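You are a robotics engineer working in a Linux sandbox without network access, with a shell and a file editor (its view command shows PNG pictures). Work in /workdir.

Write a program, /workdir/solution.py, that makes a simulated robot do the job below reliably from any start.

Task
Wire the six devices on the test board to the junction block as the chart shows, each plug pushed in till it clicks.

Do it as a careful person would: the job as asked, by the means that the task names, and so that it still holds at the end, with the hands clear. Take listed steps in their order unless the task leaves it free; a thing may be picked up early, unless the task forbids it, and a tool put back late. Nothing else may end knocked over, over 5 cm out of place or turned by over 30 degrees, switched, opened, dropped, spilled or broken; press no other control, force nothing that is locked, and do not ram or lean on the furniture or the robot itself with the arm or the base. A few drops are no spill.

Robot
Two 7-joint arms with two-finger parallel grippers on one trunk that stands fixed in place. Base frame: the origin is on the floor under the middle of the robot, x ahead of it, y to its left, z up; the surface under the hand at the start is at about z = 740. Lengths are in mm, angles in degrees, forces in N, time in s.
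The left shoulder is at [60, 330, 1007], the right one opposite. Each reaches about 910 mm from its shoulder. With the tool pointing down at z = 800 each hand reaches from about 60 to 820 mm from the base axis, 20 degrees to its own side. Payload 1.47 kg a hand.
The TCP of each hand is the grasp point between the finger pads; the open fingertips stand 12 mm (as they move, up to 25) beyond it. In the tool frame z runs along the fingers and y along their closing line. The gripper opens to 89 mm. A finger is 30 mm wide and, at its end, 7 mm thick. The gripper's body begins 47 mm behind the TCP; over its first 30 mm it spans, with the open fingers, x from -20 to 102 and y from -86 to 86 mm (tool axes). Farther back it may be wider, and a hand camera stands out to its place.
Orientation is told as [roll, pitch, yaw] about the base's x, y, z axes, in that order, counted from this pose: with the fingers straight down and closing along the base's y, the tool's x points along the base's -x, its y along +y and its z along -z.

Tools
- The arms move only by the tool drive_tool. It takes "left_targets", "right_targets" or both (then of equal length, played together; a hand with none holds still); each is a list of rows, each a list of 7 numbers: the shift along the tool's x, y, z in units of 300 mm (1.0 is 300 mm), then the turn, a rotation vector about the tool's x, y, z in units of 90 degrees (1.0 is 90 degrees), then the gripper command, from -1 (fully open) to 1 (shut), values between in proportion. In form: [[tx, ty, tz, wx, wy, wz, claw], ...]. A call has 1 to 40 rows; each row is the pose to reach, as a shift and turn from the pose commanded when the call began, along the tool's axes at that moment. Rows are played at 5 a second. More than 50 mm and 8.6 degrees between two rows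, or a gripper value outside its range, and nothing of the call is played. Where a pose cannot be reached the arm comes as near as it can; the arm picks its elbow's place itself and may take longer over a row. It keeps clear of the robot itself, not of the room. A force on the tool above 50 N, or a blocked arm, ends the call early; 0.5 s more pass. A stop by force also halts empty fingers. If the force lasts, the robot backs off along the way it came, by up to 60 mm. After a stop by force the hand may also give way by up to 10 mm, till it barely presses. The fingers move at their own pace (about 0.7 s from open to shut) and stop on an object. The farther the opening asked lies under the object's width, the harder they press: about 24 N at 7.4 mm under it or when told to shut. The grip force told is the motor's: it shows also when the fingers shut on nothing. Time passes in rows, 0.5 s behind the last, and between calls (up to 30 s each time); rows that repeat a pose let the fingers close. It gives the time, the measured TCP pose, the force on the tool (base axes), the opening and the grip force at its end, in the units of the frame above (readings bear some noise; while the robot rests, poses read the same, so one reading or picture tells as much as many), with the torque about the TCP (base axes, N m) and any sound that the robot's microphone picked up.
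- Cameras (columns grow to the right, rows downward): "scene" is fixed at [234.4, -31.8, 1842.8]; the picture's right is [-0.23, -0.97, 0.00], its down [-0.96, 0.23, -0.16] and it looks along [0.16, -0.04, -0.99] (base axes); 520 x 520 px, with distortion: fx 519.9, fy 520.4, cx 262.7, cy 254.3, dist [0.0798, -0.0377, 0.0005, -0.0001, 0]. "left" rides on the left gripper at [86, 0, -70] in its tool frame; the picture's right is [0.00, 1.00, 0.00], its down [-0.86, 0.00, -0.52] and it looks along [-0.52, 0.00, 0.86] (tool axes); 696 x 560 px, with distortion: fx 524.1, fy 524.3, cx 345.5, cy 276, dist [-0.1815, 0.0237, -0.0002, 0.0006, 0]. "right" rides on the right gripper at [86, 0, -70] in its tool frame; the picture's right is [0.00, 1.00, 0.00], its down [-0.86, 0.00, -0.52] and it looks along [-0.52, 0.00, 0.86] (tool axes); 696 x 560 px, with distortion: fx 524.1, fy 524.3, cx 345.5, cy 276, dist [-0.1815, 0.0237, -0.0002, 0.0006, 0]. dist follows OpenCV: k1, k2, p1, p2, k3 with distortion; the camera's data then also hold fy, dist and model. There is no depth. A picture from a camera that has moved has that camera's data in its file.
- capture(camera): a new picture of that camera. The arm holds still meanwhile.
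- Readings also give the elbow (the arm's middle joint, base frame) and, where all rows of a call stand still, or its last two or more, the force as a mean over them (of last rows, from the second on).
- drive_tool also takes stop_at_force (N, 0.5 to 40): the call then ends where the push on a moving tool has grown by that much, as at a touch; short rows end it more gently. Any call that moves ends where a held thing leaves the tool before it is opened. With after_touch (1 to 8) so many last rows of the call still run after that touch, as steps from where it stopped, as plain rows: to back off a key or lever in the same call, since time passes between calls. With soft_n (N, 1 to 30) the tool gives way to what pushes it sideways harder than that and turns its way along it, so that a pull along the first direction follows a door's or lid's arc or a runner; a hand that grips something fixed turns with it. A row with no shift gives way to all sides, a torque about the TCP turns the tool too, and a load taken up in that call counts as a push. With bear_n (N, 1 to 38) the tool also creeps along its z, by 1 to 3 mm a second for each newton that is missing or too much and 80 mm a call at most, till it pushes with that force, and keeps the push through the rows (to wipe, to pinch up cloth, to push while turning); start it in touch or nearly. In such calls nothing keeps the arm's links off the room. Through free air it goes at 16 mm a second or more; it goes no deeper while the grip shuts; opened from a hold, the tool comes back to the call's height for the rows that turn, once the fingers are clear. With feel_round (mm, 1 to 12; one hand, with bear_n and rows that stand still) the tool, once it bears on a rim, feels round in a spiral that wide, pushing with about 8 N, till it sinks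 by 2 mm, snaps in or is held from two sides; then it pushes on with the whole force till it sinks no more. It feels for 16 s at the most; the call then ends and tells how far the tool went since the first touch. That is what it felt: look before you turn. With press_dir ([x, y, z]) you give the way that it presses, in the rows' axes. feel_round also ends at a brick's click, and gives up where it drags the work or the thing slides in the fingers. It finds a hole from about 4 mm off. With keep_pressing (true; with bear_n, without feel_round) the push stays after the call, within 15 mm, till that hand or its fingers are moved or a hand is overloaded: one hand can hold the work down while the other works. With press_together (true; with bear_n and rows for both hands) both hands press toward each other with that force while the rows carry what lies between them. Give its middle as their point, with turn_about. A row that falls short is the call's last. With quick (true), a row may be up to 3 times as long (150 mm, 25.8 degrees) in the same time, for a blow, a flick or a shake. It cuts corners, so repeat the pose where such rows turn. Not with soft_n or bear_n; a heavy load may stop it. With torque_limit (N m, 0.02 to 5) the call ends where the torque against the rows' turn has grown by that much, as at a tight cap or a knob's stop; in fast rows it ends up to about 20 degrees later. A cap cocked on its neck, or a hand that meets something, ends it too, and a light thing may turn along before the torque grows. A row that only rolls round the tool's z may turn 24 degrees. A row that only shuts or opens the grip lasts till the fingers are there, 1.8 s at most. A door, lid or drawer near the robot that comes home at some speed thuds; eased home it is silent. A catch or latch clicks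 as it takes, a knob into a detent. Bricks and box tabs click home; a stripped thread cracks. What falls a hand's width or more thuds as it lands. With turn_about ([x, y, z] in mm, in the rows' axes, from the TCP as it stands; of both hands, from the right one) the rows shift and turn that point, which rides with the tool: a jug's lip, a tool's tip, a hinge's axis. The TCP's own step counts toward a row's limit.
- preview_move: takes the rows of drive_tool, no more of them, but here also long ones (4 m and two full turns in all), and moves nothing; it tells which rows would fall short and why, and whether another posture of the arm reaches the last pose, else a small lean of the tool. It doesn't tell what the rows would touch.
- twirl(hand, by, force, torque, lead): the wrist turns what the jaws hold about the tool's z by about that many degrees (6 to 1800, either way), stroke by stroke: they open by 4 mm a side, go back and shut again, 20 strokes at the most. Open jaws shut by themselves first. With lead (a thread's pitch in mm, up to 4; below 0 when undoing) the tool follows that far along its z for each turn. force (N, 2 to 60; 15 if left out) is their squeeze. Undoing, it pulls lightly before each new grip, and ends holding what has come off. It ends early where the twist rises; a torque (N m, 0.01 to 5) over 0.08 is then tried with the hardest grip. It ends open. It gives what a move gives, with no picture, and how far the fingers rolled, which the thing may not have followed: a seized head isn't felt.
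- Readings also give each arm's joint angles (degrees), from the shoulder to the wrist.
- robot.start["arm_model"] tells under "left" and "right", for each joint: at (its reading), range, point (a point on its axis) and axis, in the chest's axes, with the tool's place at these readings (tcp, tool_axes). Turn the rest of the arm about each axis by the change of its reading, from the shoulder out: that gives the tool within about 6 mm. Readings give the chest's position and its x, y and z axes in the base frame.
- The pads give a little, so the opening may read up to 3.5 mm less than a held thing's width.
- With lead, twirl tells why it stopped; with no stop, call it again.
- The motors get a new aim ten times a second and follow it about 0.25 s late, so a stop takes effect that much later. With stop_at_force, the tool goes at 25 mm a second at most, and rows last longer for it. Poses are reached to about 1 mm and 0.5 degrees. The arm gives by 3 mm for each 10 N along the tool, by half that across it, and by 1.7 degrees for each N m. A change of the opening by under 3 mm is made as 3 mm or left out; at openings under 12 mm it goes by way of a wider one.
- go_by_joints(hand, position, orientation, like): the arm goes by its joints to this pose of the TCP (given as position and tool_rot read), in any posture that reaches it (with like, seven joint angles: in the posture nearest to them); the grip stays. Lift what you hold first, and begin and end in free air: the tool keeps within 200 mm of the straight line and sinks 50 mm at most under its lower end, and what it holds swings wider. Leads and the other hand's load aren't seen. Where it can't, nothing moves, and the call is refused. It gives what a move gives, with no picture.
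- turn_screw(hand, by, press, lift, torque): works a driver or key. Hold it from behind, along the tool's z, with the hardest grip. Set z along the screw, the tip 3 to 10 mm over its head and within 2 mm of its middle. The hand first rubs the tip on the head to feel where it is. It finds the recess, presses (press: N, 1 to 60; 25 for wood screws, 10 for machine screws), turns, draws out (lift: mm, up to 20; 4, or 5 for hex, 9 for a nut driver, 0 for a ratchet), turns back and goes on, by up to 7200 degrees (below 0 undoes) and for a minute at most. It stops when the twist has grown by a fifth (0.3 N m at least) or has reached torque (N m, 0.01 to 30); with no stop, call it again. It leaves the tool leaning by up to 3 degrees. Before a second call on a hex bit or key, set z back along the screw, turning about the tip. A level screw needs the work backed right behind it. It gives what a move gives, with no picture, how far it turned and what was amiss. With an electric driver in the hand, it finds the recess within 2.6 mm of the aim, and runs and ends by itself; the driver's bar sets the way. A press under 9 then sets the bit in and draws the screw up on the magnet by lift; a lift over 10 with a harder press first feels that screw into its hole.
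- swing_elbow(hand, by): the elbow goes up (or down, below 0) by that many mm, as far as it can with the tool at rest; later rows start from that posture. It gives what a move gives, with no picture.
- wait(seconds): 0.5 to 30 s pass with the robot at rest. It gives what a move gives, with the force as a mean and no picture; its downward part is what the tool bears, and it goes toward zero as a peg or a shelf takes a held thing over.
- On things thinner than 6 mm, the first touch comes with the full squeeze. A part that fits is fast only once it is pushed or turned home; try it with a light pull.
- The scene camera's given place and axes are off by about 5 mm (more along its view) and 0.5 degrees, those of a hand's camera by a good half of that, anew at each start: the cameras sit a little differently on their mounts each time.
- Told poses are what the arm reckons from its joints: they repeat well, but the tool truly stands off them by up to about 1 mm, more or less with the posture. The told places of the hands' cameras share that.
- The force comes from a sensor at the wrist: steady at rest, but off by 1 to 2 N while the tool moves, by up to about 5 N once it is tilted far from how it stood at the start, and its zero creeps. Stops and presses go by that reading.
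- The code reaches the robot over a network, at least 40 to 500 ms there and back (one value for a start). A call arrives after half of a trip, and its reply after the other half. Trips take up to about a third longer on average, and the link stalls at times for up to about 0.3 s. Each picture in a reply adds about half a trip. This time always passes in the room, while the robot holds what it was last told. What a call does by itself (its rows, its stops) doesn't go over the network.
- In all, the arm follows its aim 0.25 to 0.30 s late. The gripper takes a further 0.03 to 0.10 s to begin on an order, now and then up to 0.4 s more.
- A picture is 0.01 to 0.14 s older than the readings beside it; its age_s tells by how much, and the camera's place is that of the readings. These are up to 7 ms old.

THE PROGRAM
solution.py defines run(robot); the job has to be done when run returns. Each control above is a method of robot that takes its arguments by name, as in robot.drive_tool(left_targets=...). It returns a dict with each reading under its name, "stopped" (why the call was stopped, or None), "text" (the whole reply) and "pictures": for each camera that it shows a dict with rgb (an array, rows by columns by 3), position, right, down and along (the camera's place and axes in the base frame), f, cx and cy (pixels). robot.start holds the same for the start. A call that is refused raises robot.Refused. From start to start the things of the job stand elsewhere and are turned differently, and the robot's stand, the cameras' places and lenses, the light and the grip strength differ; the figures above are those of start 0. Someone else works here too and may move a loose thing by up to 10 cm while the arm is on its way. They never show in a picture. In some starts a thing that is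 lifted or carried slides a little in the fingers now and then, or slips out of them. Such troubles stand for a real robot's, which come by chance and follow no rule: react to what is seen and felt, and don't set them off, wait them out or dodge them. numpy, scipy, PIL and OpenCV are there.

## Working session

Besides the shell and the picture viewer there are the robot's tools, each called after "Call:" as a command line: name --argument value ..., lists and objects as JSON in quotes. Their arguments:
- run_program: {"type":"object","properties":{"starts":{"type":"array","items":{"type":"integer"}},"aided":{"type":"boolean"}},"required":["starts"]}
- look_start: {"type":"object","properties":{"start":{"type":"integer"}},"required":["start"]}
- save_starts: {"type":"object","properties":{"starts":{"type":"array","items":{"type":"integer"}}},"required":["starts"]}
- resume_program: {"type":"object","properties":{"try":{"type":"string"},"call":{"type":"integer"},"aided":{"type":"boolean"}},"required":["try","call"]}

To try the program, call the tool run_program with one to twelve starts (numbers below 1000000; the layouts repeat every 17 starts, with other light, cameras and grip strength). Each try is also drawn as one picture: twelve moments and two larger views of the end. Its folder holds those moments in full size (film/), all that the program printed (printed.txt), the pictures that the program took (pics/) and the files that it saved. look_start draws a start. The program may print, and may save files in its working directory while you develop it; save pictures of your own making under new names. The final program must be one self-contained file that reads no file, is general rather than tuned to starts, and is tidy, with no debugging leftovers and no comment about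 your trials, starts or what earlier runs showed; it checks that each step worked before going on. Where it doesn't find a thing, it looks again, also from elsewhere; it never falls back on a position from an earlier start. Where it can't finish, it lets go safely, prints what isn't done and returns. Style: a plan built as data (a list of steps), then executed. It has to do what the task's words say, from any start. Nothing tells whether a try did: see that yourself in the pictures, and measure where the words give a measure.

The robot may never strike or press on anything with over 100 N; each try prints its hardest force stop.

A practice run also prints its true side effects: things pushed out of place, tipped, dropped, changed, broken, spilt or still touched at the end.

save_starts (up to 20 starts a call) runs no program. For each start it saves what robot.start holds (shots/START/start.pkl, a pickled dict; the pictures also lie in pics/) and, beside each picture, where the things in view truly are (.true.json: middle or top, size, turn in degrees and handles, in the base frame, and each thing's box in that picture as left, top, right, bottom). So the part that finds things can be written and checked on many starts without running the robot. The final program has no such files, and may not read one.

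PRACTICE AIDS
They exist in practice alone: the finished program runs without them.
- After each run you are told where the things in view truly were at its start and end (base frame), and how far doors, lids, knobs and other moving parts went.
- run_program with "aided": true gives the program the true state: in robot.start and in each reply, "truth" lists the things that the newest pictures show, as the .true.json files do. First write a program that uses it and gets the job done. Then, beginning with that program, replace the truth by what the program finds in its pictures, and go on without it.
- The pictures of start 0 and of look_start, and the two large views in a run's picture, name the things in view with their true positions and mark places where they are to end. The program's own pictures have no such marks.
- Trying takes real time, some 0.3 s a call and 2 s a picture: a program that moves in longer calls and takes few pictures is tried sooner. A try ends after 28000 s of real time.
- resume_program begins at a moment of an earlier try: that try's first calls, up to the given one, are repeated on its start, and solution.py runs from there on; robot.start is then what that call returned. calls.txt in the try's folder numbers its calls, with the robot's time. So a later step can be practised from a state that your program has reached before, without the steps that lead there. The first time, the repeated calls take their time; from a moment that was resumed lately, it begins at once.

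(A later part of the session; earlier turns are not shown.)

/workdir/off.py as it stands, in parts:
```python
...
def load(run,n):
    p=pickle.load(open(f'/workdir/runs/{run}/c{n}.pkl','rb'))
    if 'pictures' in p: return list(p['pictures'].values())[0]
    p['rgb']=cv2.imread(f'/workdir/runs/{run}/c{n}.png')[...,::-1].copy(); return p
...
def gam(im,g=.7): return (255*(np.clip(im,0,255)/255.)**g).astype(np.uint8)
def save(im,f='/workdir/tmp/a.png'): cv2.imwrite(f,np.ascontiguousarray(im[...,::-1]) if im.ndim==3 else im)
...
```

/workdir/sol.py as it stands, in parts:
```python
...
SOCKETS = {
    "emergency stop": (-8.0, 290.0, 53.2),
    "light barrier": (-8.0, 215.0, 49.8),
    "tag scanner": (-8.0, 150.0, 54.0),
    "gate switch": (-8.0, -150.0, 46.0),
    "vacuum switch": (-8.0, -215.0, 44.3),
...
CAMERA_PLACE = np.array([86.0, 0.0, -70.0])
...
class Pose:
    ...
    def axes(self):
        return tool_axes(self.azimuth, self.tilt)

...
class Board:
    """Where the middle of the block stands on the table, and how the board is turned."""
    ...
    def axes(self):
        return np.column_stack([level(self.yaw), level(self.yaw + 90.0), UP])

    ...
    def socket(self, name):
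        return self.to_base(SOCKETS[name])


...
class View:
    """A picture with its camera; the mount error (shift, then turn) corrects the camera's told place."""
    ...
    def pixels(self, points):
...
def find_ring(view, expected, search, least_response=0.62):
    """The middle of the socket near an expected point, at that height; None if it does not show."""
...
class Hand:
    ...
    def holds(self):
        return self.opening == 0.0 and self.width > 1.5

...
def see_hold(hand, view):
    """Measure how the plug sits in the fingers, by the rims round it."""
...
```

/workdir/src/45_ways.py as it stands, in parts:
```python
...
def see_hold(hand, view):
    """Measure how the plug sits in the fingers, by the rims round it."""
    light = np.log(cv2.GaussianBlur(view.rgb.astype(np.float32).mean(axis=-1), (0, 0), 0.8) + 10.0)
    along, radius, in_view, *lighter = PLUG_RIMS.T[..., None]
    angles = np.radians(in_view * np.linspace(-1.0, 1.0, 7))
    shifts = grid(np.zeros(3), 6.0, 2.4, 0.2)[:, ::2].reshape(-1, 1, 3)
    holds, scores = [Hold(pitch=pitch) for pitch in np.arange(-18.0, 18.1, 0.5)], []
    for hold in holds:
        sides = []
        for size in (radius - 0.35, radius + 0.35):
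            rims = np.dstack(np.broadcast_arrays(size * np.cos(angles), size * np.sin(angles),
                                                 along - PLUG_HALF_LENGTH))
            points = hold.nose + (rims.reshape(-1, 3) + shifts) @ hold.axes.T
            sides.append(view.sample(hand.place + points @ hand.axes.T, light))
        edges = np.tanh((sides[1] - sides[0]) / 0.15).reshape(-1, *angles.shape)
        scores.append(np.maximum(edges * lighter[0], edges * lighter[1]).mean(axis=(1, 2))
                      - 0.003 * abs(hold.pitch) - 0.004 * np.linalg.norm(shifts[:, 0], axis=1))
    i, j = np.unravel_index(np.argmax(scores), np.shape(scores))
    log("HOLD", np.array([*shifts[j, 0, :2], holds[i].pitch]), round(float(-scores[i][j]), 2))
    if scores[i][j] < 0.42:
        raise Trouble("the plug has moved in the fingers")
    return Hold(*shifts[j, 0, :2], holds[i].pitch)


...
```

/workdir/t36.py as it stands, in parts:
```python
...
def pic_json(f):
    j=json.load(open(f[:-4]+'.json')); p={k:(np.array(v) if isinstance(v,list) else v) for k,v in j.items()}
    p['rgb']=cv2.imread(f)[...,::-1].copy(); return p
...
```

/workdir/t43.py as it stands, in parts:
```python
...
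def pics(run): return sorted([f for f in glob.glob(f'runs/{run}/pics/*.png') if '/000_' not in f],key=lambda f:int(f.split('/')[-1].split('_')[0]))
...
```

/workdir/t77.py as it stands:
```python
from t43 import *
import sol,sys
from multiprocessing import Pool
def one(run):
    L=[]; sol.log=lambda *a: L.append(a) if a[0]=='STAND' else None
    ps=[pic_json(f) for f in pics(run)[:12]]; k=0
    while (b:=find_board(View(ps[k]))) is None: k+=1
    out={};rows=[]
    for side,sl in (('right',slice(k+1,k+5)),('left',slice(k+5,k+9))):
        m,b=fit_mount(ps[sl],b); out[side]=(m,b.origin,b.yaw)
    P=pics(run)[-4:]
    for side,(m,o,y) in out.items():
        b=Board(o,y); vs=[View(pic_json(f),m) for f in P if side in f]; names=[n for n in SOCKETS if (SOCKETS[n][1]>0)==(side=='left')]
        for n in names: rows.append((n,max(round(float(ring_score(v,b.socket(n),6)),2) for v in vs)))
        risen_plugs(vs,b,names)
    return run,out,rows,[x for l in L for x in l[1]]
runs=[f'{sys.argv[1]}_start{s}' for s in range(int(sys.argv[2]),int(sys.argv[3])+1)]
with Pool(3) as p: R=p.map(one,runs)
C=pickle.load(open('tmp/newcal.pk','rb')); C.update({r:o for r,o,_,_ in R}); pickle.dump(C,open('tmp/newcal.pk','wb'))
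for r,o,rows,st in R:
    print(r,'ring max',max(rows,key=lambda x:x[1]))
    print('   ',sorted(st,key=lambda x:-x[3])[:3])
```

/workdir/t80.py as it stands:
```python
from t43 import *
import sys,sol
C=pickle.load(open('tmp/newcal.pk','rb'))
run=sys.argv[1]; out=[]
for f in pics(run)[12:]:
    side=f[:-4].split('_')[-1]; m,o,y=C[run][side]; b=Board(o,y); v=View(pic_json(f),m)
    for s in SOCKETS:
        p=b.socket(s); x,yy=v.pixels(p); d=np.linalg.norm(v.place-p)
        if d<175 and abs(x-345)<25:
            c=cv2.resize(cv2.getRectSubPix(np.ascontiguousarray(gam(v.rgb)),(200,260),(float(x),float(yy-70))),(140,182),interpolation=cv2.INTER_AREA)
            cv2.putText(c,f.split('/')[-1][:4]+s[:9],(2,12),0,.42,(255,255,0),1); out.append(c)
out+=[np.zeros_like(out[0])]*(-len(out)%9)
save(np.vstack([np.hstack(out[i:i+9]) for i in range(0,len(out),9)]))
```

View /workdir/tmp/a.png

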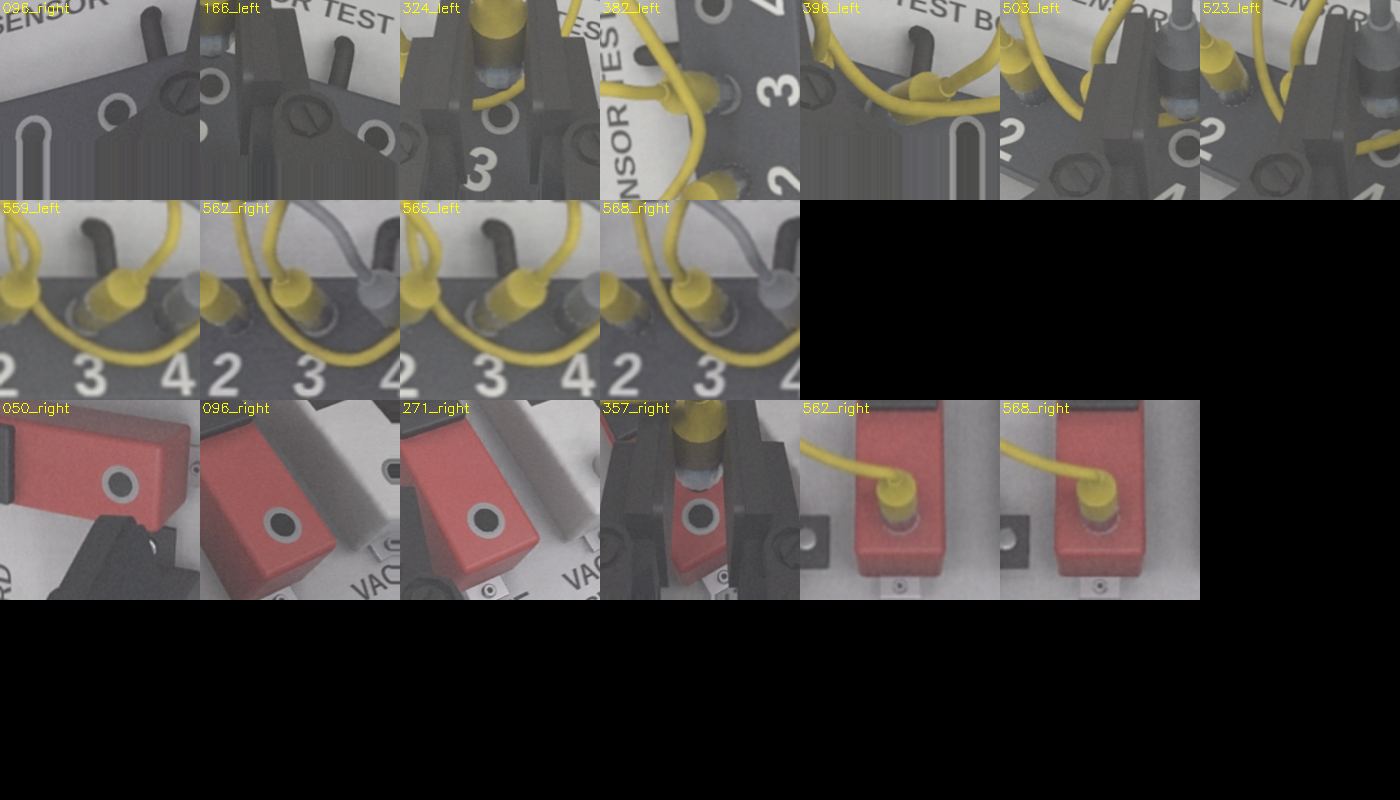

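```bash
cd /workdir && export OMP_NUM_THREADS=1 && sed -i 's/d<175 and abs(x-345)<25/d<215 and abs(x-345)<20/' t80.py && python t80.py 033_start108
```

```text
(no output)
```

View /workdir/tmp/a.png

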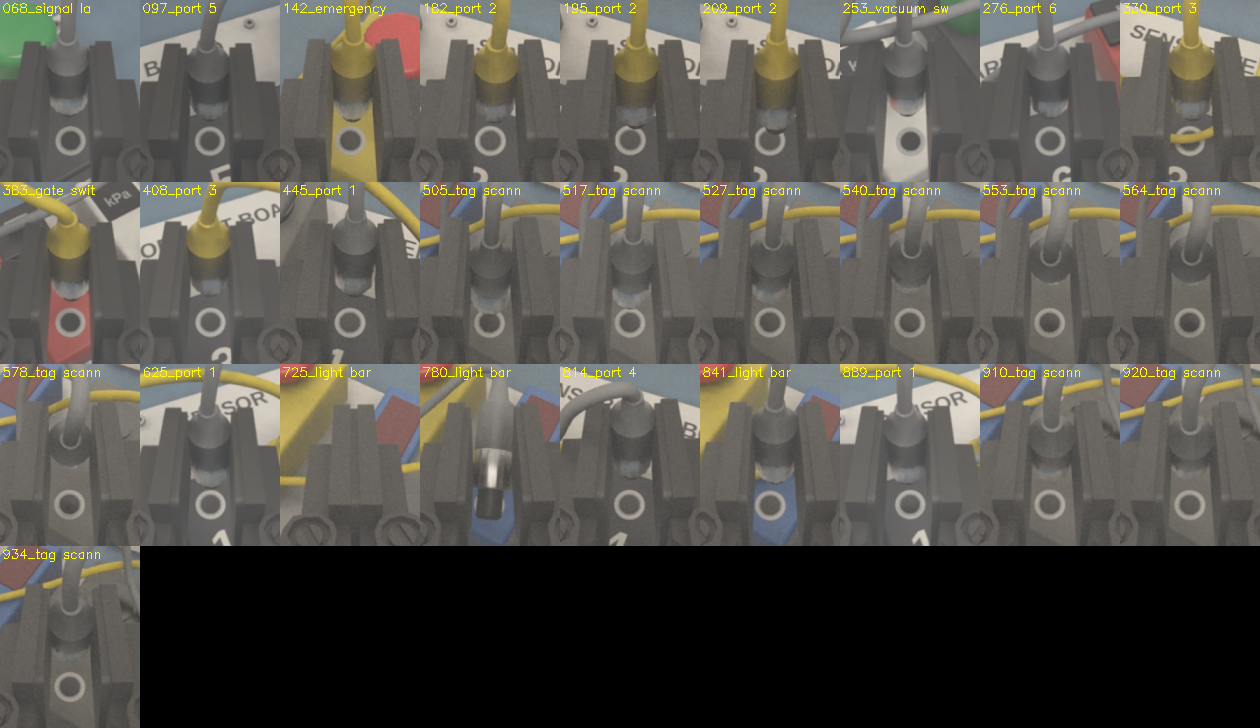

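```bash
cd /workdir && export OMP_NUM_THREADS=1 && cat > t81.py <<'E'
from t43 import *
import sys,sol,json
from types import SimpleNamespace
from multiprocessing import Pool
C=pickle.load(open('tmp/newcal.pk','rb'))
def one(run):
  rows=[]
  for f in pics(run)[12:]:
    side=f[:-4].split('_')[-1]; m,o,y=C[run][side]; b=Board(o,y); P=pic_json(f); v=View(P,m)
    for s in SOCKETS:
        p=b.socket(s); x,yy=v.pixels(p); d=np.linalg.norm(v.place-p)
        if d<215 and abs(x-345)<20:
            cam=np.column_stack([P['right'],P['down'],P['along']]); c,s_=np.cos(np.radians(31)),np.sin(np.radians(31))
            T=np.column_stack([[0,1,0],[-c,0,-s_],[-s_,0,c]]); axes=cam@T.T; hand=SimpleNamespace(axes=axes,place=np.array(P['position'])-axes@CAMERA_PLACE)
            L=[]; sol.log=lambda *a:L.append(a)
            try: see_hold(hand,v)
            except Trouble: pass
            r=find_ring(v,p,3.0)
            rows.append((f.split('/')[-1][:-4],s,L[0][1].round(1).tolist(),L[0][2],None if r is None else (r-p).round(1).tolist()[:2]))
  return run,rows
if __name__=='__main__':
    runs=sys.argv[1:]
    with Pool(3) as p: R=p.map(one,runs)
    pickle.dump(R,open('tmp/holds.pk','wb'))
    for run,rows in R[:1]:
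        print(run,[(k,np.round(C[run][k][0],1).tolist(),C[run][k][1].round(1).tolist()) for k in C[run]])
        for r in rows: print('  ',r)
E
time python t81.py 033_start108 033_start10{3,4,5,6,7,9} 033_start11{0,1,2} 032_start9{4,5,6,7,8,9} 032_start10{0,1,2}; python - <<'E'
import pickle,numpy as np
R=pickle.load(open('/workdir/tmp/holds.pk','rb'))
for run,rows in R[1:]:
    rep=[(a[0],a[1],a[2],a[3],b[2]) for a,b in zip(rows,rows[1:]) if a[1]==b[1]]
    print(run,len(rows),'max pitch',max(abs(r[2][2]) for r in rows),'retries',rep)
E
```

```text
033_start108 [('right', [2.8, -1.5, -1.1, -0.1, -0.0, 0.1], [518.4, -0.2, 739.5]), ('left', [-0.8, 1.5, 3.1, 0.0, 0.0, 0.1], [518.7, -0.8, 739.8])]
   ('068_right', 'signal lamp', [-1.4, 0.0, -1.5], -0.81, [-0.4, -0.1])
   ('097_right', 'port 5', [0.0, 0.0, -0.5], -0.66, [-0.4, 0.2])
   ('142_left', 'emergency stop', [-0.4, 0.4, -2.0], -0.77, [-0.1, -0.3])
   ('182_left', 'port 2', [1.0, 0.4, 0.0], -0.68, [-0.2, -0.3])
   ('195_left', 'port 2', [1.4, 0.0, -3.5], -0.78, [-0.1, -0.2])
   ('209_left', 'port 2', [1.4, 0.4, -7.5], -0.73, [0.2, 0.1])
   ('253_right', 'vacuum switch', [0.6, 0.0, -1.5], -0.79, [-0.7, 0.1])
   ('276_right', 'port 6', [-0.8, 0.0, -0.5], -0.7, [-0.5, 0.0])
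   ('330_left', 'port 3', [0.6, 0.0, -0.5], -0.7, [-0.2, 0.1])
   ('383_right', 'gate switch', [-0.8, 0.0, -3.0], -0.77, [-0.2, -0.1])
   ('408_right', 'port 3', [-1.0, 0.0, -0.5], -0.71, [-0.1, -0.3])
   ('445_left', 'port 1', [-1.8, 0.4, -0.5], -0.73, [-0.2, -0.1])
   ('505_left', 'tag scanner', [6.0, 0.0, 2.0], -0.42, [-0.6, -0.1])
   ('517_left', 'tag scanner', [4.6, 0.4, 1.0], -0.65, [-0.2, -0.1])
   ('527_left', 'tag scanner', [4.2, 0.4, 6.5], -0.51, [-0.1, -0.1])
   ('540_left', 'tag scanner', [3.4, 0.0, 15.0], -0.54, [-0.3, -0.1])
   ('553_left', 'tag scanner', [-4.2, 0.4, 4.5], -0.45, [-0.3, -0.0])
   ('564_left', 'tag scanner', [-4.2, 0.4, 4.5], -0.42, [-0.3, 0.0])
   ('578_left', 'tag scanner', [-4.2, 0.4, 4.5], -0.44, [-0.2, 0.1])
   ('625_right', 'port 1', [0.8, 0.0, -2.0], -0.81, [-0.3, -0.2])
   ('725_left', 'light barrier', [5.0, 1.2, -15.0], -0.18, None)
   ('780_left', 'light barrier', [-4.4, 0.4, 18.0], -0.36, None)
   ('814_left', 'port 4', [-0.8, 0.4, -1.0], -0.68, [-0.4, 0.2])
   ('841_left', 'light barrier', [0.2, 0.4, -0.5], -0.75, [-0.5, -0.4])
   ('889_right', 'port 1', [0.4, 0.0, -0.5], -0.71, [-0.2, -0.0])
   ('910_left', 'tag scanner', [3.2, 0.0, 8.5], -0.55, [-0.2, -0.0])
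   ('920_left', 'tag scanner', [2.6, 0.0, 13.0], -0.53, [-0.4, -0.2])
   ('934_left', 'tag scanner', [2.4, 0.4, 12.5], -0.54, [-0.4, -0.1])
033_start103 13 max pitch 2.0 retries []
033_start104 13 max pitch 4.0 retries []
033_start105 12 max pitch 11.5 retries []
033_start106 16 max pitch 6.5 retries [('403_left', 'port 3', [-0.6, 0.0, -2.5], -0.71, [-1.4, 0.4, 6.0])]
033_start107 12 max pitch 8.5 retries []
033_start109 13 max pitch 4.5 retries []
033_start110 13 max pitch 7.0 retries [('071_right', 'signal lamp', [-0.8, 0.0, -1.0], -0.74, [-0.2, 0.0, -0.5])]
033_start111 14 max pitch 3.0 retries [('067_right', 'signal lamp', [0.0, 0.8, -1.0], -0.74, [0.8, 0.4, -1.5]), ('324_left', 'port 3', [0.6, -0.4, -2.5], -0.65, [-0.2, 0.0, 1.5])]
033_start112 12 max pitch 11.5 retries []
032_start94 14 max pitch 2.0 retries [('225_right', 'port 6', [1.8, 0.0, -0.5], -0.65, [1.2, 0.0, 1.0]), ('344_right', 'port 1', [0.4, 0.0, -1.5], -0.76, [-1.0, 0.0, -2.0])]
032_start95 14 max pitch 2.0 retries []
032_start96 13 max pitch 2.5 retries [('140_left', 'emergency stop', [-0.8, 0.4, -1.0], -0.84, [-0.6, 0.4, -2.5])]
032_start97 13 max pitch 4.5 retries [('067_right', 'signal lamp', [-0.2, 0.0, -2.5], -0.79, [-0.4, 0.0, -3.0])]
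032_start98 13 max pitch 9.0 retries []
032_start99 12 max pitch 7.5 retries []
032_start100 14 max pitch 13.5 retries [('405_left', 'tag scanner', [-0.8, -0.4, 12.5], -0.34, [-0.8, 0.0, -2.0])]
032_start101 14 max pitch 6.5 retries [('140_left', 'emergency stop', [0.6, 0.0, -1.0], -0.76, [-0.2, -0.4, -3.5]), ('151_left', 'emergency stop', [-0.2, -0.4, -3.5], -0.76, [-0.6, -0.4, -2.0])]
032_start102 13 max pitch 13.0 retries []
real	1m2.796s
user	1m57.876s
sys	0m0.686s
```

```bash
cd /workdir && python - <<'E'
import pickle,numpy as np,re,glob
R=pickle.load(open('/workdir/tmp/holds.pk','rb'))
print(sorted([(-r[3],run[4:],r[0],r[2]) for run,rows in R for r in rows if 0.33<-r[3]<0.6]))
S=[]
for f in glob.glob('runs/03[01]*/log.txt')+glob.glob('runs/02[4-9]*/log.txt'):
    t=open(f).read().split('\nHOLD')
    for x in t[1:]:
        m=re.match(r' \[(.*?)\] (\S+)',x)
        if m and -float(m[2])<0.58: S.append((-float(m[2]),m[1],'snap' in x[:6000]))
print(sorted(S)[-25:])
E
```

```text
[(0.34, 'start100', '405_left', [-0.8, -0.4, 12.5]), (0.36, 'start108', '780_left', [-4.4, 0.4, 18.0]), (0.42, 'start108', '505_left', [6.0, 0.0, 2.0]), (0.42, 'start108', '564_left', [-4.2, 0.4, 4.5]), (0.44, 'start108', '578_left', [-4.2, 0.4, 4.5]), (0.45, 'start108', '553_left', [-4.2, 0.4, 4.5]), (0.49, 'start104', '398_left', [0.4, 0.4, 4.0]), (0.51, 'start108', '527_left', [4.2, 0.4, 6.5]), (0.51, 'start111', '521_left', [-0.4, 0.0, -0.5]), (0.53, 'start105', '230_right', [0.8, 0.0, -11.5]), (0.53, 'start108', '920_left', [2.6, 0.0, 13.0]), (0.53, 'start111', '430_left', [1.0, 0.0, 3.0]), (0.54, 'start102', '435_left', [4.0, 0.0, 13.0]), (0.54, 'start108', '540_left', [3.4, 0.0, 15.0]), (0.54, 'start108', '934_left', [2.4, 0.4, 12.5]), (0.55, 'start108', '910_left', [3.2, 0.0, 8.5]),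 (0.56, 'start107', '372_left', [2.8, 0.0, 8.5]), (0.56, 'start97', '474_left', [1.0, 0.0, 4.5]), (0.57, 'start110', '432_left', [1.8, 0.4, 7.0]), (0.58, 'start101', '255_right', [-0.4, 0.0, 2.5])]
[(0.4, ' 2.2 -0.4 17. ', False), (0.41, ' 0.   0.4 17. ', False), (0.42, '-1.6 -1.2 18. ', False), (0.45, '0. 0. 5.', False), (0.46, ' 3.8  0.  -2.5', False), (0.49, ' 3.4 -0.4  6.5', True), (0.49, '-0.8 -2.   0.5', True), (0.5, ' 1.8  0.8 11. ', False), (0.51, '2.8 0.8 8. ', True), (0.52, ' 0.6  0.4 16.5', False), (0.53, '1.4 1.2 6. ', True), (0.54, ' 6.  -1.2 15. ', False), (0.54, '-4.4  2.4  3. ', False), (0.54, '1.2 0.8 5. ', False), (0.56, ' 1.6  0.  -2. ', True), (0.56, ' 1.8 -0.4  3. ', True)]
```

```bash
cd /workdir && sed -i 's/if scores\[i\]\[j\] < 0.42:/if scores[i][j] < 0.47:/' src/45_ways.py && ./mk.sh final && awk 'length>120' solution.py; cp solution.py tmp/final_039.py; cp -r src tmp/src_039; diff tmp/final_033.py solution.py | grep -c '^[<>]'; python -m pyflakes solution.py 2>&1 | head; grep -n "log(" solution.py | grep -v np.log
```

```text
69
python3.13: No module named pyflakes
```

Call:
run_program --starts '[113,114,115,116,117,118,119,120,121,122]'

```text
start 113: the program ran to its end; ended at 1118 s after 519 calls; force stops 0; side effects: none; picture: runs/039_start113/film.png
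truly, at the start (base frame, mm): yellow lead middle [420.0, 148.0, 743.0]; yellow plug middle [335.0, 252.0, 747.0], turned 32.0 degrees; yellow plug middle [371.0, 273.0, 747.0], turned -150.0 degrees; grey lead middle [351.0, -241.0, 743.0]; grey plug middle [318.0, -111.0, 747.0], turned -175.0 degrees; grey plug middle [360.0, -107.0, 747.0], turned -177.0 degrees; grey lead middle [368.0, -552.0, 745.0]; grey plug middle [316.0, -425.0, 748.0], turned -44.0 degrees; grey plug middle [375.0, -431.0, 747.0], turned 166.0 degrees; yellow lead middle [451.0, 150.0, 747.0]; yellow plug middle [525.0, 234.0, 747.0], turned -35.0 degrees; yellow plug middle [555.0, 245.0, 747.0], turned 162.0 degrees; grey lead middle [475.0, -154.0, 743.0]; grey plug middle [421.0, -43.0, 747.0], turned -145.0 degrees; grey plug middle [455.0, -19.0, 747.0], turned 37.0 degrees; grey lead middle [453.0, -462.0, 743.0]
truly, at the end (base frame, mm): yellow lead middle [586.0, 38.0, 822.0]; yellow plug middle [559.0, 140.0, 809.0], turned 28.0 degrees; yellow plug middle [568.0, -100.0, 795.0], turned -101.0 degrees; grey lead middle [608.0, -48.0, 873.0]; grey plug middle [560.0, 65.0, 805.0], turned 25.0 degrees; grey plug middle [568.0, -167.0, 795.0], turned -26.0 degrees; grey lead middle [606.0, -319.0, 839.0]; grey plug middle [568.0, -201.0, 796.0], turned 79.0 degrees; grey plug middle [560.0, -440.0, 799.0], turned 162.0 degrees; yellow lead middle [612.0, -239.0, 863.0]; yellow plug middle [568.0, -133.0, 795.0], turned -29.0 degrees; yellow plug middle [559.0, -299.0, 801.0], turned -24.0 degrees; grey lead middle [599.0, -28.0, 824.0]; grey plug middle [567.0, -65.0, 795.0], turned 16.0 degrees; grey plug middle [560.0, 0.0, 809.0], turned -133.0 degrees; grey lead middle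 [602.0, -313.0, 816.0]
wire the emergency stop: the yellow plug is not where it should be
wire the vacuum switch: the grey plug is not where it should be
All six devices are wired.

start 114: the program ran to its end; ended at 1417 s after 684 calls; force stops 0; side effects: none; picture: runs/039_start114/film.png
truly, at the start (base frame, mm): yellow lead middle [409.0, 357.0, 743.0]; yellow plug middle [420.0, 487.0, 747.0], turned -6.0 degrees; yellow plug middle [462.0, 483.0, 747.0], turned 173.0 degrees; grey lead middle [333.0, -148.0, 743.0]; grey plug middle [341.0, -14.0, 747.0], turned 168.0 degrees; grey plug middle [382.0, -23.0, 747.0], turned 166.0 degrees; grey lead middle [393.0, -393.0, 743.0]; grey plug middle [351.0, -266.0, 747.0], turned -171.0 degrees; grey plug middle [393.0, -259.0, 747.0], turned -172.0 degrees; yellow lead middle [422.0, 190.0, 743.0]; yellow plug middle [446.0, 322.0, 747.0], turned -19.0 degrees; yellow plug middle [486.0, 308.0, 747.0], turned 160.0 degrees; grey lead middle [451.0, -146.0, 743.0]; grey plug middle [437.0, -36.0, 747.0], turned -156.0 degrees; grey plug middle [475.0, -19.0, 747.0], turned -156.0 degrees; grey lead middle [489.0, -387.0, 743.0]
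truly, at the end (base frame, mm): yellow lead middle [609.0, 173.0, 875.0]; yellow plug middle [560.0, 289.0, 809.0], turned 37.0 degrees; yellow plug middle [568.0, 51.0, 795.0], turned -79.0 degrees; grey lead middle [636.0, -163.0, 843.0]; grey plug middle [568.0, -85.0, 795.0], turned 25.0 degrees; grey plug middle [560.0, -214.0, 799.0], turned -21.0 degrees; grey lead middle [617.0, -159.0, 845.0]; grey plug middle [567.0, -51.0, 795.0], turned -91.0 degrees; grey plug middle [560.0, -290.0, 799.0], turned -14.0 degrees; yellow lead middle [589.0, -48.0, 852.0]; yellow plug middle [569.0, 17.0, 795.0], turned 14.0 degrees; yellow plug middle [559.0, -149.0, 802.0], turned 171.0 degrees; grey lead middle [625.0, 83.0, 816.0]; grey plug middle [568.0, 85.0, 795.0], turned 26.0 degrees; grey plug middle [560.0, 150.0, 809.0], turned 15.0 degrees; grey lead middle [486.0, 103.0, 788.0]
wire the vacuum switch: the grey plug is not where it should be
wire the light barrier: the grey plug is not where it should be
push the risen plugs home: the plug has moved in the fingers
Not plugged in: port 4.

start 115: the program ran to its end; ended at 936 s after 510 calls; force stops 0; side effects: none; picture: runs/039_start115/film.png
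truly, at the start (base frame, mm): yellow lead middle [306.0, 201.0, 743.0]; yellow plug middle [269.0, 330.0, 747.0], turned 7.0 degrees; yellow plug middle [311.0, 335.0, 747.0], turned -174.0 degrees; grey lead middle [280.0, -105.0, 743.0]; grey plug middle [277.0, 29.0, 747.0], turned 172.0 degrees; grey plug middle [319.0, 24.0, 747.0], turned 170.0 degrees; grey lead middle [279.0, -483.0, 744.0]; grey plug middle [285.0, -347.0, 747.0], turned -12.0 degrees; grey plug middle [326.0, -358.0, 748.0], turned -36.0 degrees; yellow lead middle [416.0, 79.0, 743.0]; yellow plug middle [374.0, 207.0, 747.0], turned 10.0 degrees; yellow plug middle [416.0, 213.0, 747.0], turned -171.0 degrees; grey lead middle [391.0, -193.0, 743.0]; grey plug middle [372.0, -73.0, 747.0], turned 175.0 degrees; grey plug middle [414.0, -76.0, 747.0], turned -5.0 degrees; grey lead middle [344.0, -409.0, 743.0]
truly, at the end (base frame, mm): yellow lead middle [534.0, -222.0, 854.0]; yellow plug middle [518.0, -83.0, 796.0], turned 48.0 degrees; yellow plug middle [509.0, -250.0, 801.0], turned -35.0 degrees; grey lead middle [586.0, 24.0, 823.0]; grey plug middle [517.0, -16.0, 796.0], turned 14.0 degrees; grey plug middle [510.0, 50.0, 809.0], turned -118.0 degrees; grey lead middle [578.0, -257.0, 808.0]; grey plug middle [509.0, -315.0, 799.0], turned 130.0 degrees; grey plug middle [518.0, -185.0, 795.0], turned -31.0 degrees; yellow lead middle [555.0, 73.0, 877.0]; yellow plug middle [509.0, 189.0, 810.0], turned 41.0 degrees; yellow plug middle [518.0, -49.0, 795.0], turned -54.0 degrees; grey lead middle [521.0, 6.0, 821.0]; grey plug middle [517.0, -117.0, 796.0], turned 13.0 degrees; grey plug middle [510.0, 115.0, 805.0], turned 40.0 degrees; grey lead middle [563.0, -277.0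, 865.0]
wire the vacuum switch: the right hand did not arrive (stopped in row 5 (right hand): the held thing left the tool; the commanded pose is now the measured one)
wire the gate switch: the right hand did not arrive (stopped in row 1 (right hand): the held thing left the tool; the commanded pose is now the measured one)
wire the light barrier: the left hand did not arrive (stopped in row 10 (left hand): the held thing left the tool; the commanded pose is now the measured one)
All six devices are wired.

start 116: the program ran to its end; ended at 907 s after 510 calls; force stops 0; side effects: none; picture: runs/039_start116/film.png
truly, at the start (base frame, mm): yellow lead middle [316.0, 98.0, 743.0]; yellow plug middle [332.0, 231.0, 747.0], turned -16.0 degrees; yellow plug middle [372.0, 220.0, 747.0], turned 164.0 degrees; grey lead middle [414.0, -152.0, 748.0]; grey plug middle [339.0, -42.0, 747.0], turned -158.0 degrees; grey plug middle [378.0, -27.0, 747.0], turned -158.0 degrees; grey lead middle [359.0, -491.0, 756.0]; grey plug middle [323.0, -363.0, 747.0], turned -165.0 degrees; grey plug middle [361.0, -359.0, 748.0], turned -175.0 degrees; yellow lead middle [491.0, 185.0, 743.0]; yellow plug middle [547.0, 257.0, 747.0], turned 7.0 degrees; yellow plug middle [589.0, 261.0, 747.0], turned -176.0 degrees; grey lead middle [383.0, -249.0, 743.0]; grey plug middle [415.0, -118.0, 747.0], turned 157.0 degrees; grey plug middle [453.0, -134.0, 747.0], turned 145.0 degrees; grey lead middle [468.0, -530.0, 746.0]
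truly, at the end (base frame, mm): yellow lead middle [614.0, 25.0, 862.0]; yellow plug middle [560.0, 140.0, 810.0], turned 38.0 degrees; yellow plug middle [568.0, -99.0, 795.0], turned -19.0 degrees; grey lead middle [639.0, 1.0, 839.0]; grey plug middle [568.0, -65.0, 795.0], turned 14.0 degrees; grey plug middle [560.0, 0.0, 809.0], turned -11.0 degrees; grey lead middle [566.0, -356.0, 838.0]; grey plug middle [568.0, -235.0, 795.0], turned 111.0 degrees; grey plug middle [560.0, -365.0, 799.0], turned -135.0 degrees; yellow lead middle [563.0, -200.0, 827.0]; yellow plug middle [568.0, -133.0, 795.0], turned 31.0 degrees; yellow plug middle [560.0, -300.0, 801.0], turned -19.0 degrees; grey lead middle [605.0, -46.0, 879.0]; grey plug middle [560.0, 65.0, 805.0], turned 39.0 degrees; grey plug middle [568.0, -167.0, 795.0], turned -26.0 degrees; grey lead middle [614.0, -327.0, 857.0]
wire the signal lamp: the right hand did not arrive (stopped in row 5 (right hand): the held thing left the tool; the commanded pose is now the measured one)
wire the gate switch: the yellow plug is not where it should be
All six devices are wired.

start 117: the program ran to its end; ended at 807 s after 434 calls; force stops 0; side effects: none; picture: runs/039_start117/film.png
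truly, at the start (base frame, mm): yellow lead middle [251.0, 214.0, 743.0]; yellow plug middle [271.0, 347.0, 747.0], turned -18.0 degrees; yellow plug middle [311.0, 334.0, 747.0], turned -18.0 degrees; grey lead middle [265.0, -59.0, 743.0]; grey plug middle [288.0, 73.0, 747.0], turned -16.0 degrees; grey plug middle [328.0, 59.0, 747.0], turned -18.0 degrees; grey lead middle [327.0, -345.0, 743.0]; grey plug middle [273.0, -223.0, 747.0], turned -165.0 degrees; grey plug middle [314.0, -211.0, 747.0], turned 28.0 degrees; yellow lead middle [381.0, 179.0, 743.0]; yellow plug middle [365.0, 273.0, 747.0], turned 10.0 degrees; yellow plug middle [407.0, 279.0, 747.0], turned -171.0 degrees; grey lead middle [363.0, -18.0, 743.0]; grey plug middle [390.0, 113.0, 748.0], turned 151.0 degrees; grey plug middle [430.0, 98.0, 747.0], turned 156.0 degrees; grey lead middle [344.0, -364.0, 746.0]
truly, at the end (base frame, mm): yellow lead middle [572.0, -80.0, 874.0]; yellow plug middle [518.0, 17.0, 795.0], turned 59.0 degrees; yellow plug middle [510.0, -150.0, 802.0], turned -15.0 degrees; grey lead middle [555.0, 106.0, 883.0]; grey plug middle [509.0, 215.0, 805.0], turned 39.0 degrees; grey plug middle [518.0, -17.0, 795.0], turned -27.0 degrees; grey lead middle [587.0, -148.0, 873.0]; grey plug middle [518.0, -85.0, 796.0], turned 24.0 degrees; grey plug middle [509.0, -214.0, 799.0], turned -35.0 degrees; yellow lead middle [548.0, 156.0, 867.0]; yellow plug middle [509.0, 289.0, 810.0], turned 25.0 degrees; yellow plug middle [518.0, 51.0, 795.0], turned -11.0 degrees; grey lead middle [575.0, 158.0, 838.0]; grey plug middle [517.0, 85.0, 795.0], turned 14.0 degrees; grey plug middle [508.0, 150.0, 809.0], turned -15.0 degrees; grey lead middle [567.0, -173.0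, 854.0]
All six devices are wired.

start 118: the program ran to its end; ended at 1021 s after 489 calls; force stops 0; side effects: none; picture: runs/039_start118/film.png
truly, at the start (base frame, mm): yellow lead middle [399.0, 135.0, 743.0]; yellow plug middle [382.0, 248.0, 747.0], turned -15.0 degrees; yellow plug middle [423.0, 237.0, 747.0], turned 164.0 degrees; grey lead middle [436.0, -78.0, 743.0]; grey plug middle [379.0, 44.0, 747.0], turned -164.0 degrees; grey plug middle [419.0, 55.0, 748.0], turned 28.0 degrees; grey lead middle [427.0, -346.0, 743.0]; grey plug middle [366.0, -227.0, 747.0], turned -162.0 degrees; grey plug middle [406.0, -214.0, 747.0], turned -163.0 degrees; yellow lead middle [503.0, 247.0, 743.0]; yellow plug middle [458.0, 370.0, 747.0], turned 18.0 degrees; yellow plug middle [498.0, 383.0, 747.0], turned -162.0 degrees; grey lead middle [534.0, -160.0, 749.0]; grey plug middle [502.0, -38.0, 747.0], turned -160.0 degrees; grey plug middle [541.0, -24.0, 747.0], turned -160.0 degrees; grey lead middle [532.0, -376.0, 743.0]
truly, at the end (base frame, mm): yellow lead middle [633.0, -151.0, 840.0]; yellow plug middle [618.0, -34.0, 795.0], turned 29.0 degrees; yellow plug middle [610.0, -199.0, 801.0], turned -28.0 degrees; grey lead middle [684.0, -207.0, 864.0]; grey plug middle [618.0, -135.0, 795.0], turned 25.0 degrees; grey plug middle [609.0, -264.0, 799.0], turned -26.0 degrees; grey lead middle [625.0, -248.0, 821.0]; grey plug middle [618.0, -101.0, 795.0], turned 87.0 degrees; grey plug middle [609.0, -339.0, 799.0], turned -38.0 degrees; yellow lead middle [666.0, 127.0, 862.0]; yellow plug middle [610.0, 240.0, 809.0], turned 35.0 degrees; yellow plug middle [618.0, 1.0, 795.0], turned -23.0 degrees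; grey lead middle [669.0, 51.0, 816.0]; grey plug middle [617.0, 35.0, 795.0], turned 14.0 degrees; grey plug middle [610.0, 100.0, 809.0], turned -135.0 degrees; grey lead middle [624.0, 87.0, 845.0]
wire the signal lamp: the grey plug is not where it should be
All six devices are wired.

start 119: the program ran to its end; ended at 1809 s after 862 calls; force stops 0; side effects: none; picture: runs/039_start119/film.png
truly, at the start (base frame, mm): yellow lead middle [425.0, 205.0, 744.0]; yellow plug middle [433.0, 335.0, 747.0], turned -10.0 degrees; yellow plug middle [475.0, 327.0, 747.0], turned 170.0 degrees; grey lead middle [343.0, -214.0, 744.0]; grey plug middle [319.0, -84.0, 747.0], turned 8.0 degrees; grey plug middle [344.0, -81.0, 747.0], turned 4.0 degrees; grey lead middle [357.0, -508.0, 743.0]; grey plug middle [343.0, -374.0, 747.0], turned 176.0 degrees; grey plug middle [385.0, -377.0, 747.0], turned 176.0 degrees; yellow lead middle [367.0, 134.0, 743.0]; yellow plug middle [417.0, 259.0, 747.0], turned -26.0 degrees; yellow plug middle [453.0, 237.0, 747.0], turned 148.0 degrees; grey lead middle [399.0, -210.0, 744.0]; grey plug middle [456.0, -89.0, 747.0], turned -29.0 degrees; grey plug middle [484.0, -107.0, 747.0], turned -34.0 degrees; grey lead middle [498.0, -522.0, 743.0]
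truly, at the end (base frame, mm): yellow lead middle [601.0, 29.0, 830.0]; yellow plug middle [569.0, -100.0, 795.0], turned 29.0 degrees; yellow plug middle [560.0, 140.0, 809.0], turned -97.0 degrees; grey lead middle [382.0, -90.0, 747.0]; grey plug middle [354.0, -218.0, 764.0], turned 22.0 degrees; grey plug middle [353.0, -216.0, 747.0], turned -6.0 degrees; grey lead middle [602.0, -318.0, 857.0]; grey plug middle [568.0, -201.0, 796.0], turned 75.0 degrees; grey plug middle [560.0, -439.0, 800.0], turned -23.0 degrees; yellow lead middle [612.0, -226.0, 888.0]; yellow plug middle [568.0, -133.0, 795.0], turned 60.0 degrees; yellow plug middle [560.0, -300.0, 801.0], turned -37.0 degrees; grey lead middle [574.0, 33.0, 837.0]; grey plug middle [560.0, 0.0, 809.0], turned 43.0 degrees; grey plug middle [568.0, -65.0, 795.0], turned -165.0 degrees; grey lead middle [630.0, -313.0, 864.0]
wire the tag scanner: the grey plug is not where it should be
wire the light barrier: the fingers did not come down on the table
wire the light barrier: the fingers did not close on a plug
wire the light barrier: the fingers did not come down on the table
wire the light barrier: the fingers did not come down on the table
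wire the light barrier: the plug has moved in the fingers
wire the light barrier: the plug has moved in the fingers
wire the light barrier: the plug has moved in the fingers
wire the light barrier: the plug has moved in the fingers
wire the light barrier: the plug has moved in the fingers
wire the light barrier: the plug has moved in the fingers
wire the light barrier: the plug has moved in the fingers
wire the light barrier: the plug has moved in the fingers
Not plugged in: light barrier, port 4.

start 120: the program ran to its end; ended at 1122 s after 501 calls; force stops 0; side effects: none; picture: runs/039_start120/film.png
truly, at the start (base frame, mm): yellow lead middle [379.0, 338.0, 743.0]; grey lead middle [296.0, -19.0, 743.0]; grey plug middle [294.0, 115.0, 747.0], turned 172.0 degrees; grey plug middle [335.0, 109.0, 747.0], turned 170.0 degrees; grey lead middle [317.0, -315.0, 743.0]; grey plug middle [300.0, -182.0, 747.0], turned 178.0 degrees; grey plug middle [342.0, -183.0, 747.0], turned 177.0 degrees; yellow lead middle [449.0, 339.0, 745.0]; yellow plug middle [452.0, 433.0, 747.0], turned 40.0 degrees; yellow plug middle [485.0, 458.0, 747.0], turned -143.0 degrees; grey lead middle [381.0, -81.0, 744.0]; grey plug middle [373.0, 27.0, 747.0], turned 146.0 degrees; grey plug middle [408.0, 4.0, 747.0], turned -33.0 degrees; grey lead middle [430.0, -298.0, 743.0]; grey plug middle [395.0, -173.0, 748.0], turned -174.0 degrees; grey plug middle [435.0, -161.0, 747.0], turned -164.0 degrees
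truly, at the end (base frame, mm): yellow lead middle [559.0, 172.0, 866.0]; yellow plug middle [509.0, 290.0, 809.0], turned 25.0 degrees; yellow plug middle [518.0, 51.0, 796.0], turned -26.0 degrees; grey lead middle [589.0, 140.0, 825.0]; grey plug middle [518.0, 85.0, 795.0], turned 17.0 degrees; grey plug middle [509.0, 150.0, 809.0], turned -45.0 degrees; grey lead middle [549.0, -174.0, 880.0]; grey plug middle [518.0, -51.0, 795.0], turned 79.0 degrees; grey plug middle [509.0, -289.0, 799.0], turned -34.0 degrees; yellow lead middle [513.0, -88.0, 804.0]; yellow plug middle [518.0, 16.0, 795.0], turned 26.0 degrees; yellow plug middle [510.0, -150.0, 801.0], turned 139.0 degrees; grey lead middle [564.0, -146.0, 846.0]; grey plug middle [518.0, -85.0, 796.0], turned 18.0 degrees; grey plug middle [510.0, -215.0, 799.0], turned -41.0 degrees; grey lead middle [567.0, 110.0, 877.0]
wire the gate switch: the fingers did not come down on the table
All six devices are wired.

start 121: the program ran to its end; ended at 1019 s after 587 calls; force stops 0; side effects: none; picture: runs/039_start121/film.png
truly, at the start (base frame, mm): yellow lead middle [383.0, 189.0, 743.0]; yellow plug middle [389.0, 323.0, 747.0], turned 163.0 degrees; yellow plug middle [430.0, 314.0, 747.0], turned 168.0 degrees; grey lead middle [291.0, -202.0, 741.0]; grey plug middle [320.0, -70.0, 747.0], turned -22.0 degrees; grey plug middle [359.0, -86.0, 747.0], turned -22.0 degrees; grey lead middle [368.0, -491.0, 743.0]; grey plug middle [338.0, -361.0, 747.0], turned -176.0 degrees; grey plug middle [380.0, -358.0, 747.0], turned -177.0 degrees; yellow lead middle [385.0, 47.0, 743.0]; yellow plug middle [429.0, 173.0, 747.0], turned 158.0 degrees; yellow plug middle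 [464.0, 155.0, 747.0], turned 151.0 degrees; grey lead middle [382.0, -166.0, 743.0]; grey plug middle [418.0, -37.0, 747.0], turned 155.0 degrees; grey plug middle [456.0, -54.0, 747.0], turned 153.0 degrees; grey lead middle [430.0, -515.0, 743.0]
truly, at the end (base frame, mm): yellow lead middle [610.0, 25.0, 864.0]; yellow plug middle [560.0, 140.0, 809.0], turned 17.0 degrees; yellow plug middle [570.0, -99.0, 796.0], turned -107.0 degrees; grey lead middle [584.0, -48.0, 886.0]; grey plug middle [560.0, 65.0, 805.0], turned 44.0 degrees; grey plug middle [568.0, -167.0, 795.0], turned -114.0 degrees; grey lead middle [637.0, -313.0, 833.0]; grey plug middle [560.0, -365.0, 799.0], turned 47.0 degrees; grey plug middle [567.0, -235.0, 796.0], turned -14.0 degrees; yellow lead middle [609.0, -243.0, 871.0]; yellow plug middle [568.0, -133.0, 795.0], turned 54.0 degrees; yellow plug middle [559.0, -300.0, 801.0], turned -37.0 degrees; grey lead middle [578.0, 33.0, 837.0]; grey plug middle [560.0, 0.0, 809.0], turned 16.0 degrees; grey plug middle [568.0, -65.0, 795.0], turned -166.0 degrees; grey lead middle [611.0, -320.0, 872.0]
wire the emergency stop: the yellow plug is not where it should be
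wire the tag scanner: the grey plug is not where it should be
All six devices are wired.

start 122: the program ran to its end; ended at 1369 s after 759 calls; force stops 0; side effects: none; picture: runs/039_start122/film.png
truly, at the start (base frame, mm): yellow lead middle [298.0, 178.0, 742.0]; yellow plug middle [333.0, 307.0, 747.0], turned -25.0 degrees; yellow plug middle [371.0, 290.0, 747.0], turned -25.0 degrees; grey lead middle [354.0, -113.0, 744.0]; grey plug middle [346.0, 16.0, 747.0], turned -11.0 degrees; grey plug middle [388.0, 21.0, 748.0], turned -174.0 degrees; grey lead middle [326.0, -375.0, 743.0]; grey plug middle [355.0, -243.0, 747.0], turned 158.0 degrees; grey plug middle [394.0, -259.0, 747.0], turned 157.0 degrees; yellow lead middle [472.0, 319.0, 743.0]; yellow plug middle [542.0, 396.0, 747.0], turned -12.0 degrees; yellow plug middle [583.0, 388.0, 747.0], turned 167.0 degrees; grey lead middle [388.0, 10.0, 743.0]; grey plug middle [406.0, 142.0, 747.0], turned 163.0 degrees; grey plug middle [446.0, 131.0, 747.0], turned 163.0 degrees; grey lead middle [481.0, -301.0, 743.0]
truly, at the end (base frame, mm): yellow lead middle [603.0, 173.0, 879.0]; yellow plug middle [560.0, 290.0, 809.0], turned 46.0 degrees; yellow plug middle [568.0, 51.0, 795.0], turned -54.0 degrees; grey lead middle [606.0, 112.0, 887.0]; grey plug middle [560.0, 215.0, 805.0], turned 36.0 degrees; grey plug middle [568.0, -17.0, 795.0], turned -30.0 degrees; grey lead middle [574.0, -198.0, 825.0]; grey plug middle [568.0, -51.0, 795.0], turned 84.0 degrees; grey plug middle [559.0, -290.0, 799.0], turned -38.0 degrees; yellow lead middle [615.0, -39.0, 850.0]; yellow plug middle [568.0, 17.0, 795.0], turned 6.0 degrees; yellow plug middle [560.0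, -150.0, 801.0], turned 148.0 degrees; grey lead middle [638.0, 145.0, 852.0]; grey plug middle [559.0, 150.0, 809.0], turned 38.0 degrees; grey plug middle [568.0, 85.0, 795.0], turned -60.0 degrees; grey lead middle [625.0, -159.0, 868.0]
wire the signal lamp: the grey plug is not where it should be
wire the gate switch: the yellow plug is not where it should be
wire the gate switch: the yellow plug is not where it should be
wire the gate switch: the yellow plug is not where it should be
wire the gate switch: the yellow plug is not where it should be
wire the gate switch: the yellow plug is not where it should be
All six devices are wired.
```

```bash
cd /workdir && export OMP_NUM_THREADS=1 && sed -i 's/P=pics(run)\[-4:\]/P=pics(run)[-4:]/' t77.py && python t77.py 039 113 122 | cut -c1-200 && cat > t82.py <<'E'
from t43 import *
import sys
run=sys.argv[1]; a,b=int(sys.argv[2]),int(sys.argv[3]); out=[]
for f in pics(run)[a:b or None]:
    c=cv2.resize(gam(pic_json(f)['rgb']),(278,224),interpolation=cv2.INTER_AREA); cv2.putText(c,f.split('/')[-1][:-4],(2,12),0,.45,(255,255,0),1); out.append(c)
out+=[np.zeros_like(out[0])]*(-len(out)%5)
save(np.vstack([np.hstack(out[i:i+5]) for i in range(0,len(out),5)]))
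E
python t82.py 039_start114 -25 0
```

```text
039_start113 ring max ('port 5', 0.73)
    [('port 4', [1.1, -0.4, -0.2], 0.65, -0.09), ('port 1', [-1.1, 0.0, 0.0], 0.72, -0.1), ('port 2', [0.4, -0.8, 0.0], 0.82, -0.11)]
039_start114 ring max ('port 4', 0.95)
    [('port 4', [3.0, -1.5, 3.5], 0.43, 0.01), ('port 6', [0.0, -0.8, 0.0], 0.68, -0.12), ('emergency stop', [1.1, -1.5, 1.2], 0.6, -0.12)]
039_start115 ring max ('port 5', 0.72)
    [('emergency stop', [-1.5, -0.8, 1.5], 0.7, -0.09), ('port 3', [0.0, 0.0, 0.5], 0.88, -0.14), ('port 4', [0.0, -1.5, 0.0], 0.76, -0.17)]
039_start116 ring max ('port 5', 0.66)
    [('port 6', [-3.0, -3.0, 2.5], 0.6, 0.01), ('vacuum switch', [0.0, -2.2, 0.0], 0.47, -0.0), ('port 4', [-1.5, 0.0, 0.0], 0.58, -0.01)]
039_start117 ring max ('port 3', 0.7)
    [('tag scanner', [-3.0, -3.0, 3.5], 0.43, 0.05), ('port 1', [0.0, 0.0, 8.5], 0.52, 0.03), ('port 3', [-0.8, -1.5, 6.0], 0.67, 0.03)]
039_start118 ring max ('port 3', 0.68)
    [('light barrier', [-0.8, 0.8, 1.5], 0.53, -0.02), ('emergency stop', [-0.8, 1.5, 1.0], 0.63, -0.1), ('port 3', [0.0, -2.2, 0.0], 0.81, -0.12)]
039_start119 ring max ('light barrier', 0.97)
    [('port 4', [5.2, 4.5, -0.5], 0.48, -0.01), ('signal lamp', [-0.8, 0.8, 1.0], 0.68, -0.04), ('port 5', [0.0, 0.8, 1.5], 0.68, -0.05)]
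039_start120 ring max ('port 3', 0.67)
    [('port 6', [-0.8, 0.0, 1.5], 0.74, -0.09), ('port 2', [0.0, 1.5, 0.5], 0.83, -0.13), ('port 4', [-0.8, 0.0, 0.5], 0.79, -0.15)]
039_start121 ring max ('port 4', 0.7)
    [('port 2', [3.0, 0.8, 0.5], 0.85, -0.11), ('port 1', [-0.8, 0.0, 0.0], 0.74, -0.14), ('port 6', [-2.2, 0.4, 0.5], 0.7, -0.15)]
039_start122 ring max ('port 5', 0.63)
    [('emergency stop', [0.0, -0.8, 1.5], 0.59, -0.03), ('light barrier', [-0.8, -0.8, 1.0], 0.63, -0.08), ('tag scanner', [-0.8, -0.8, 0.5], 0.5, -0.13)]
```

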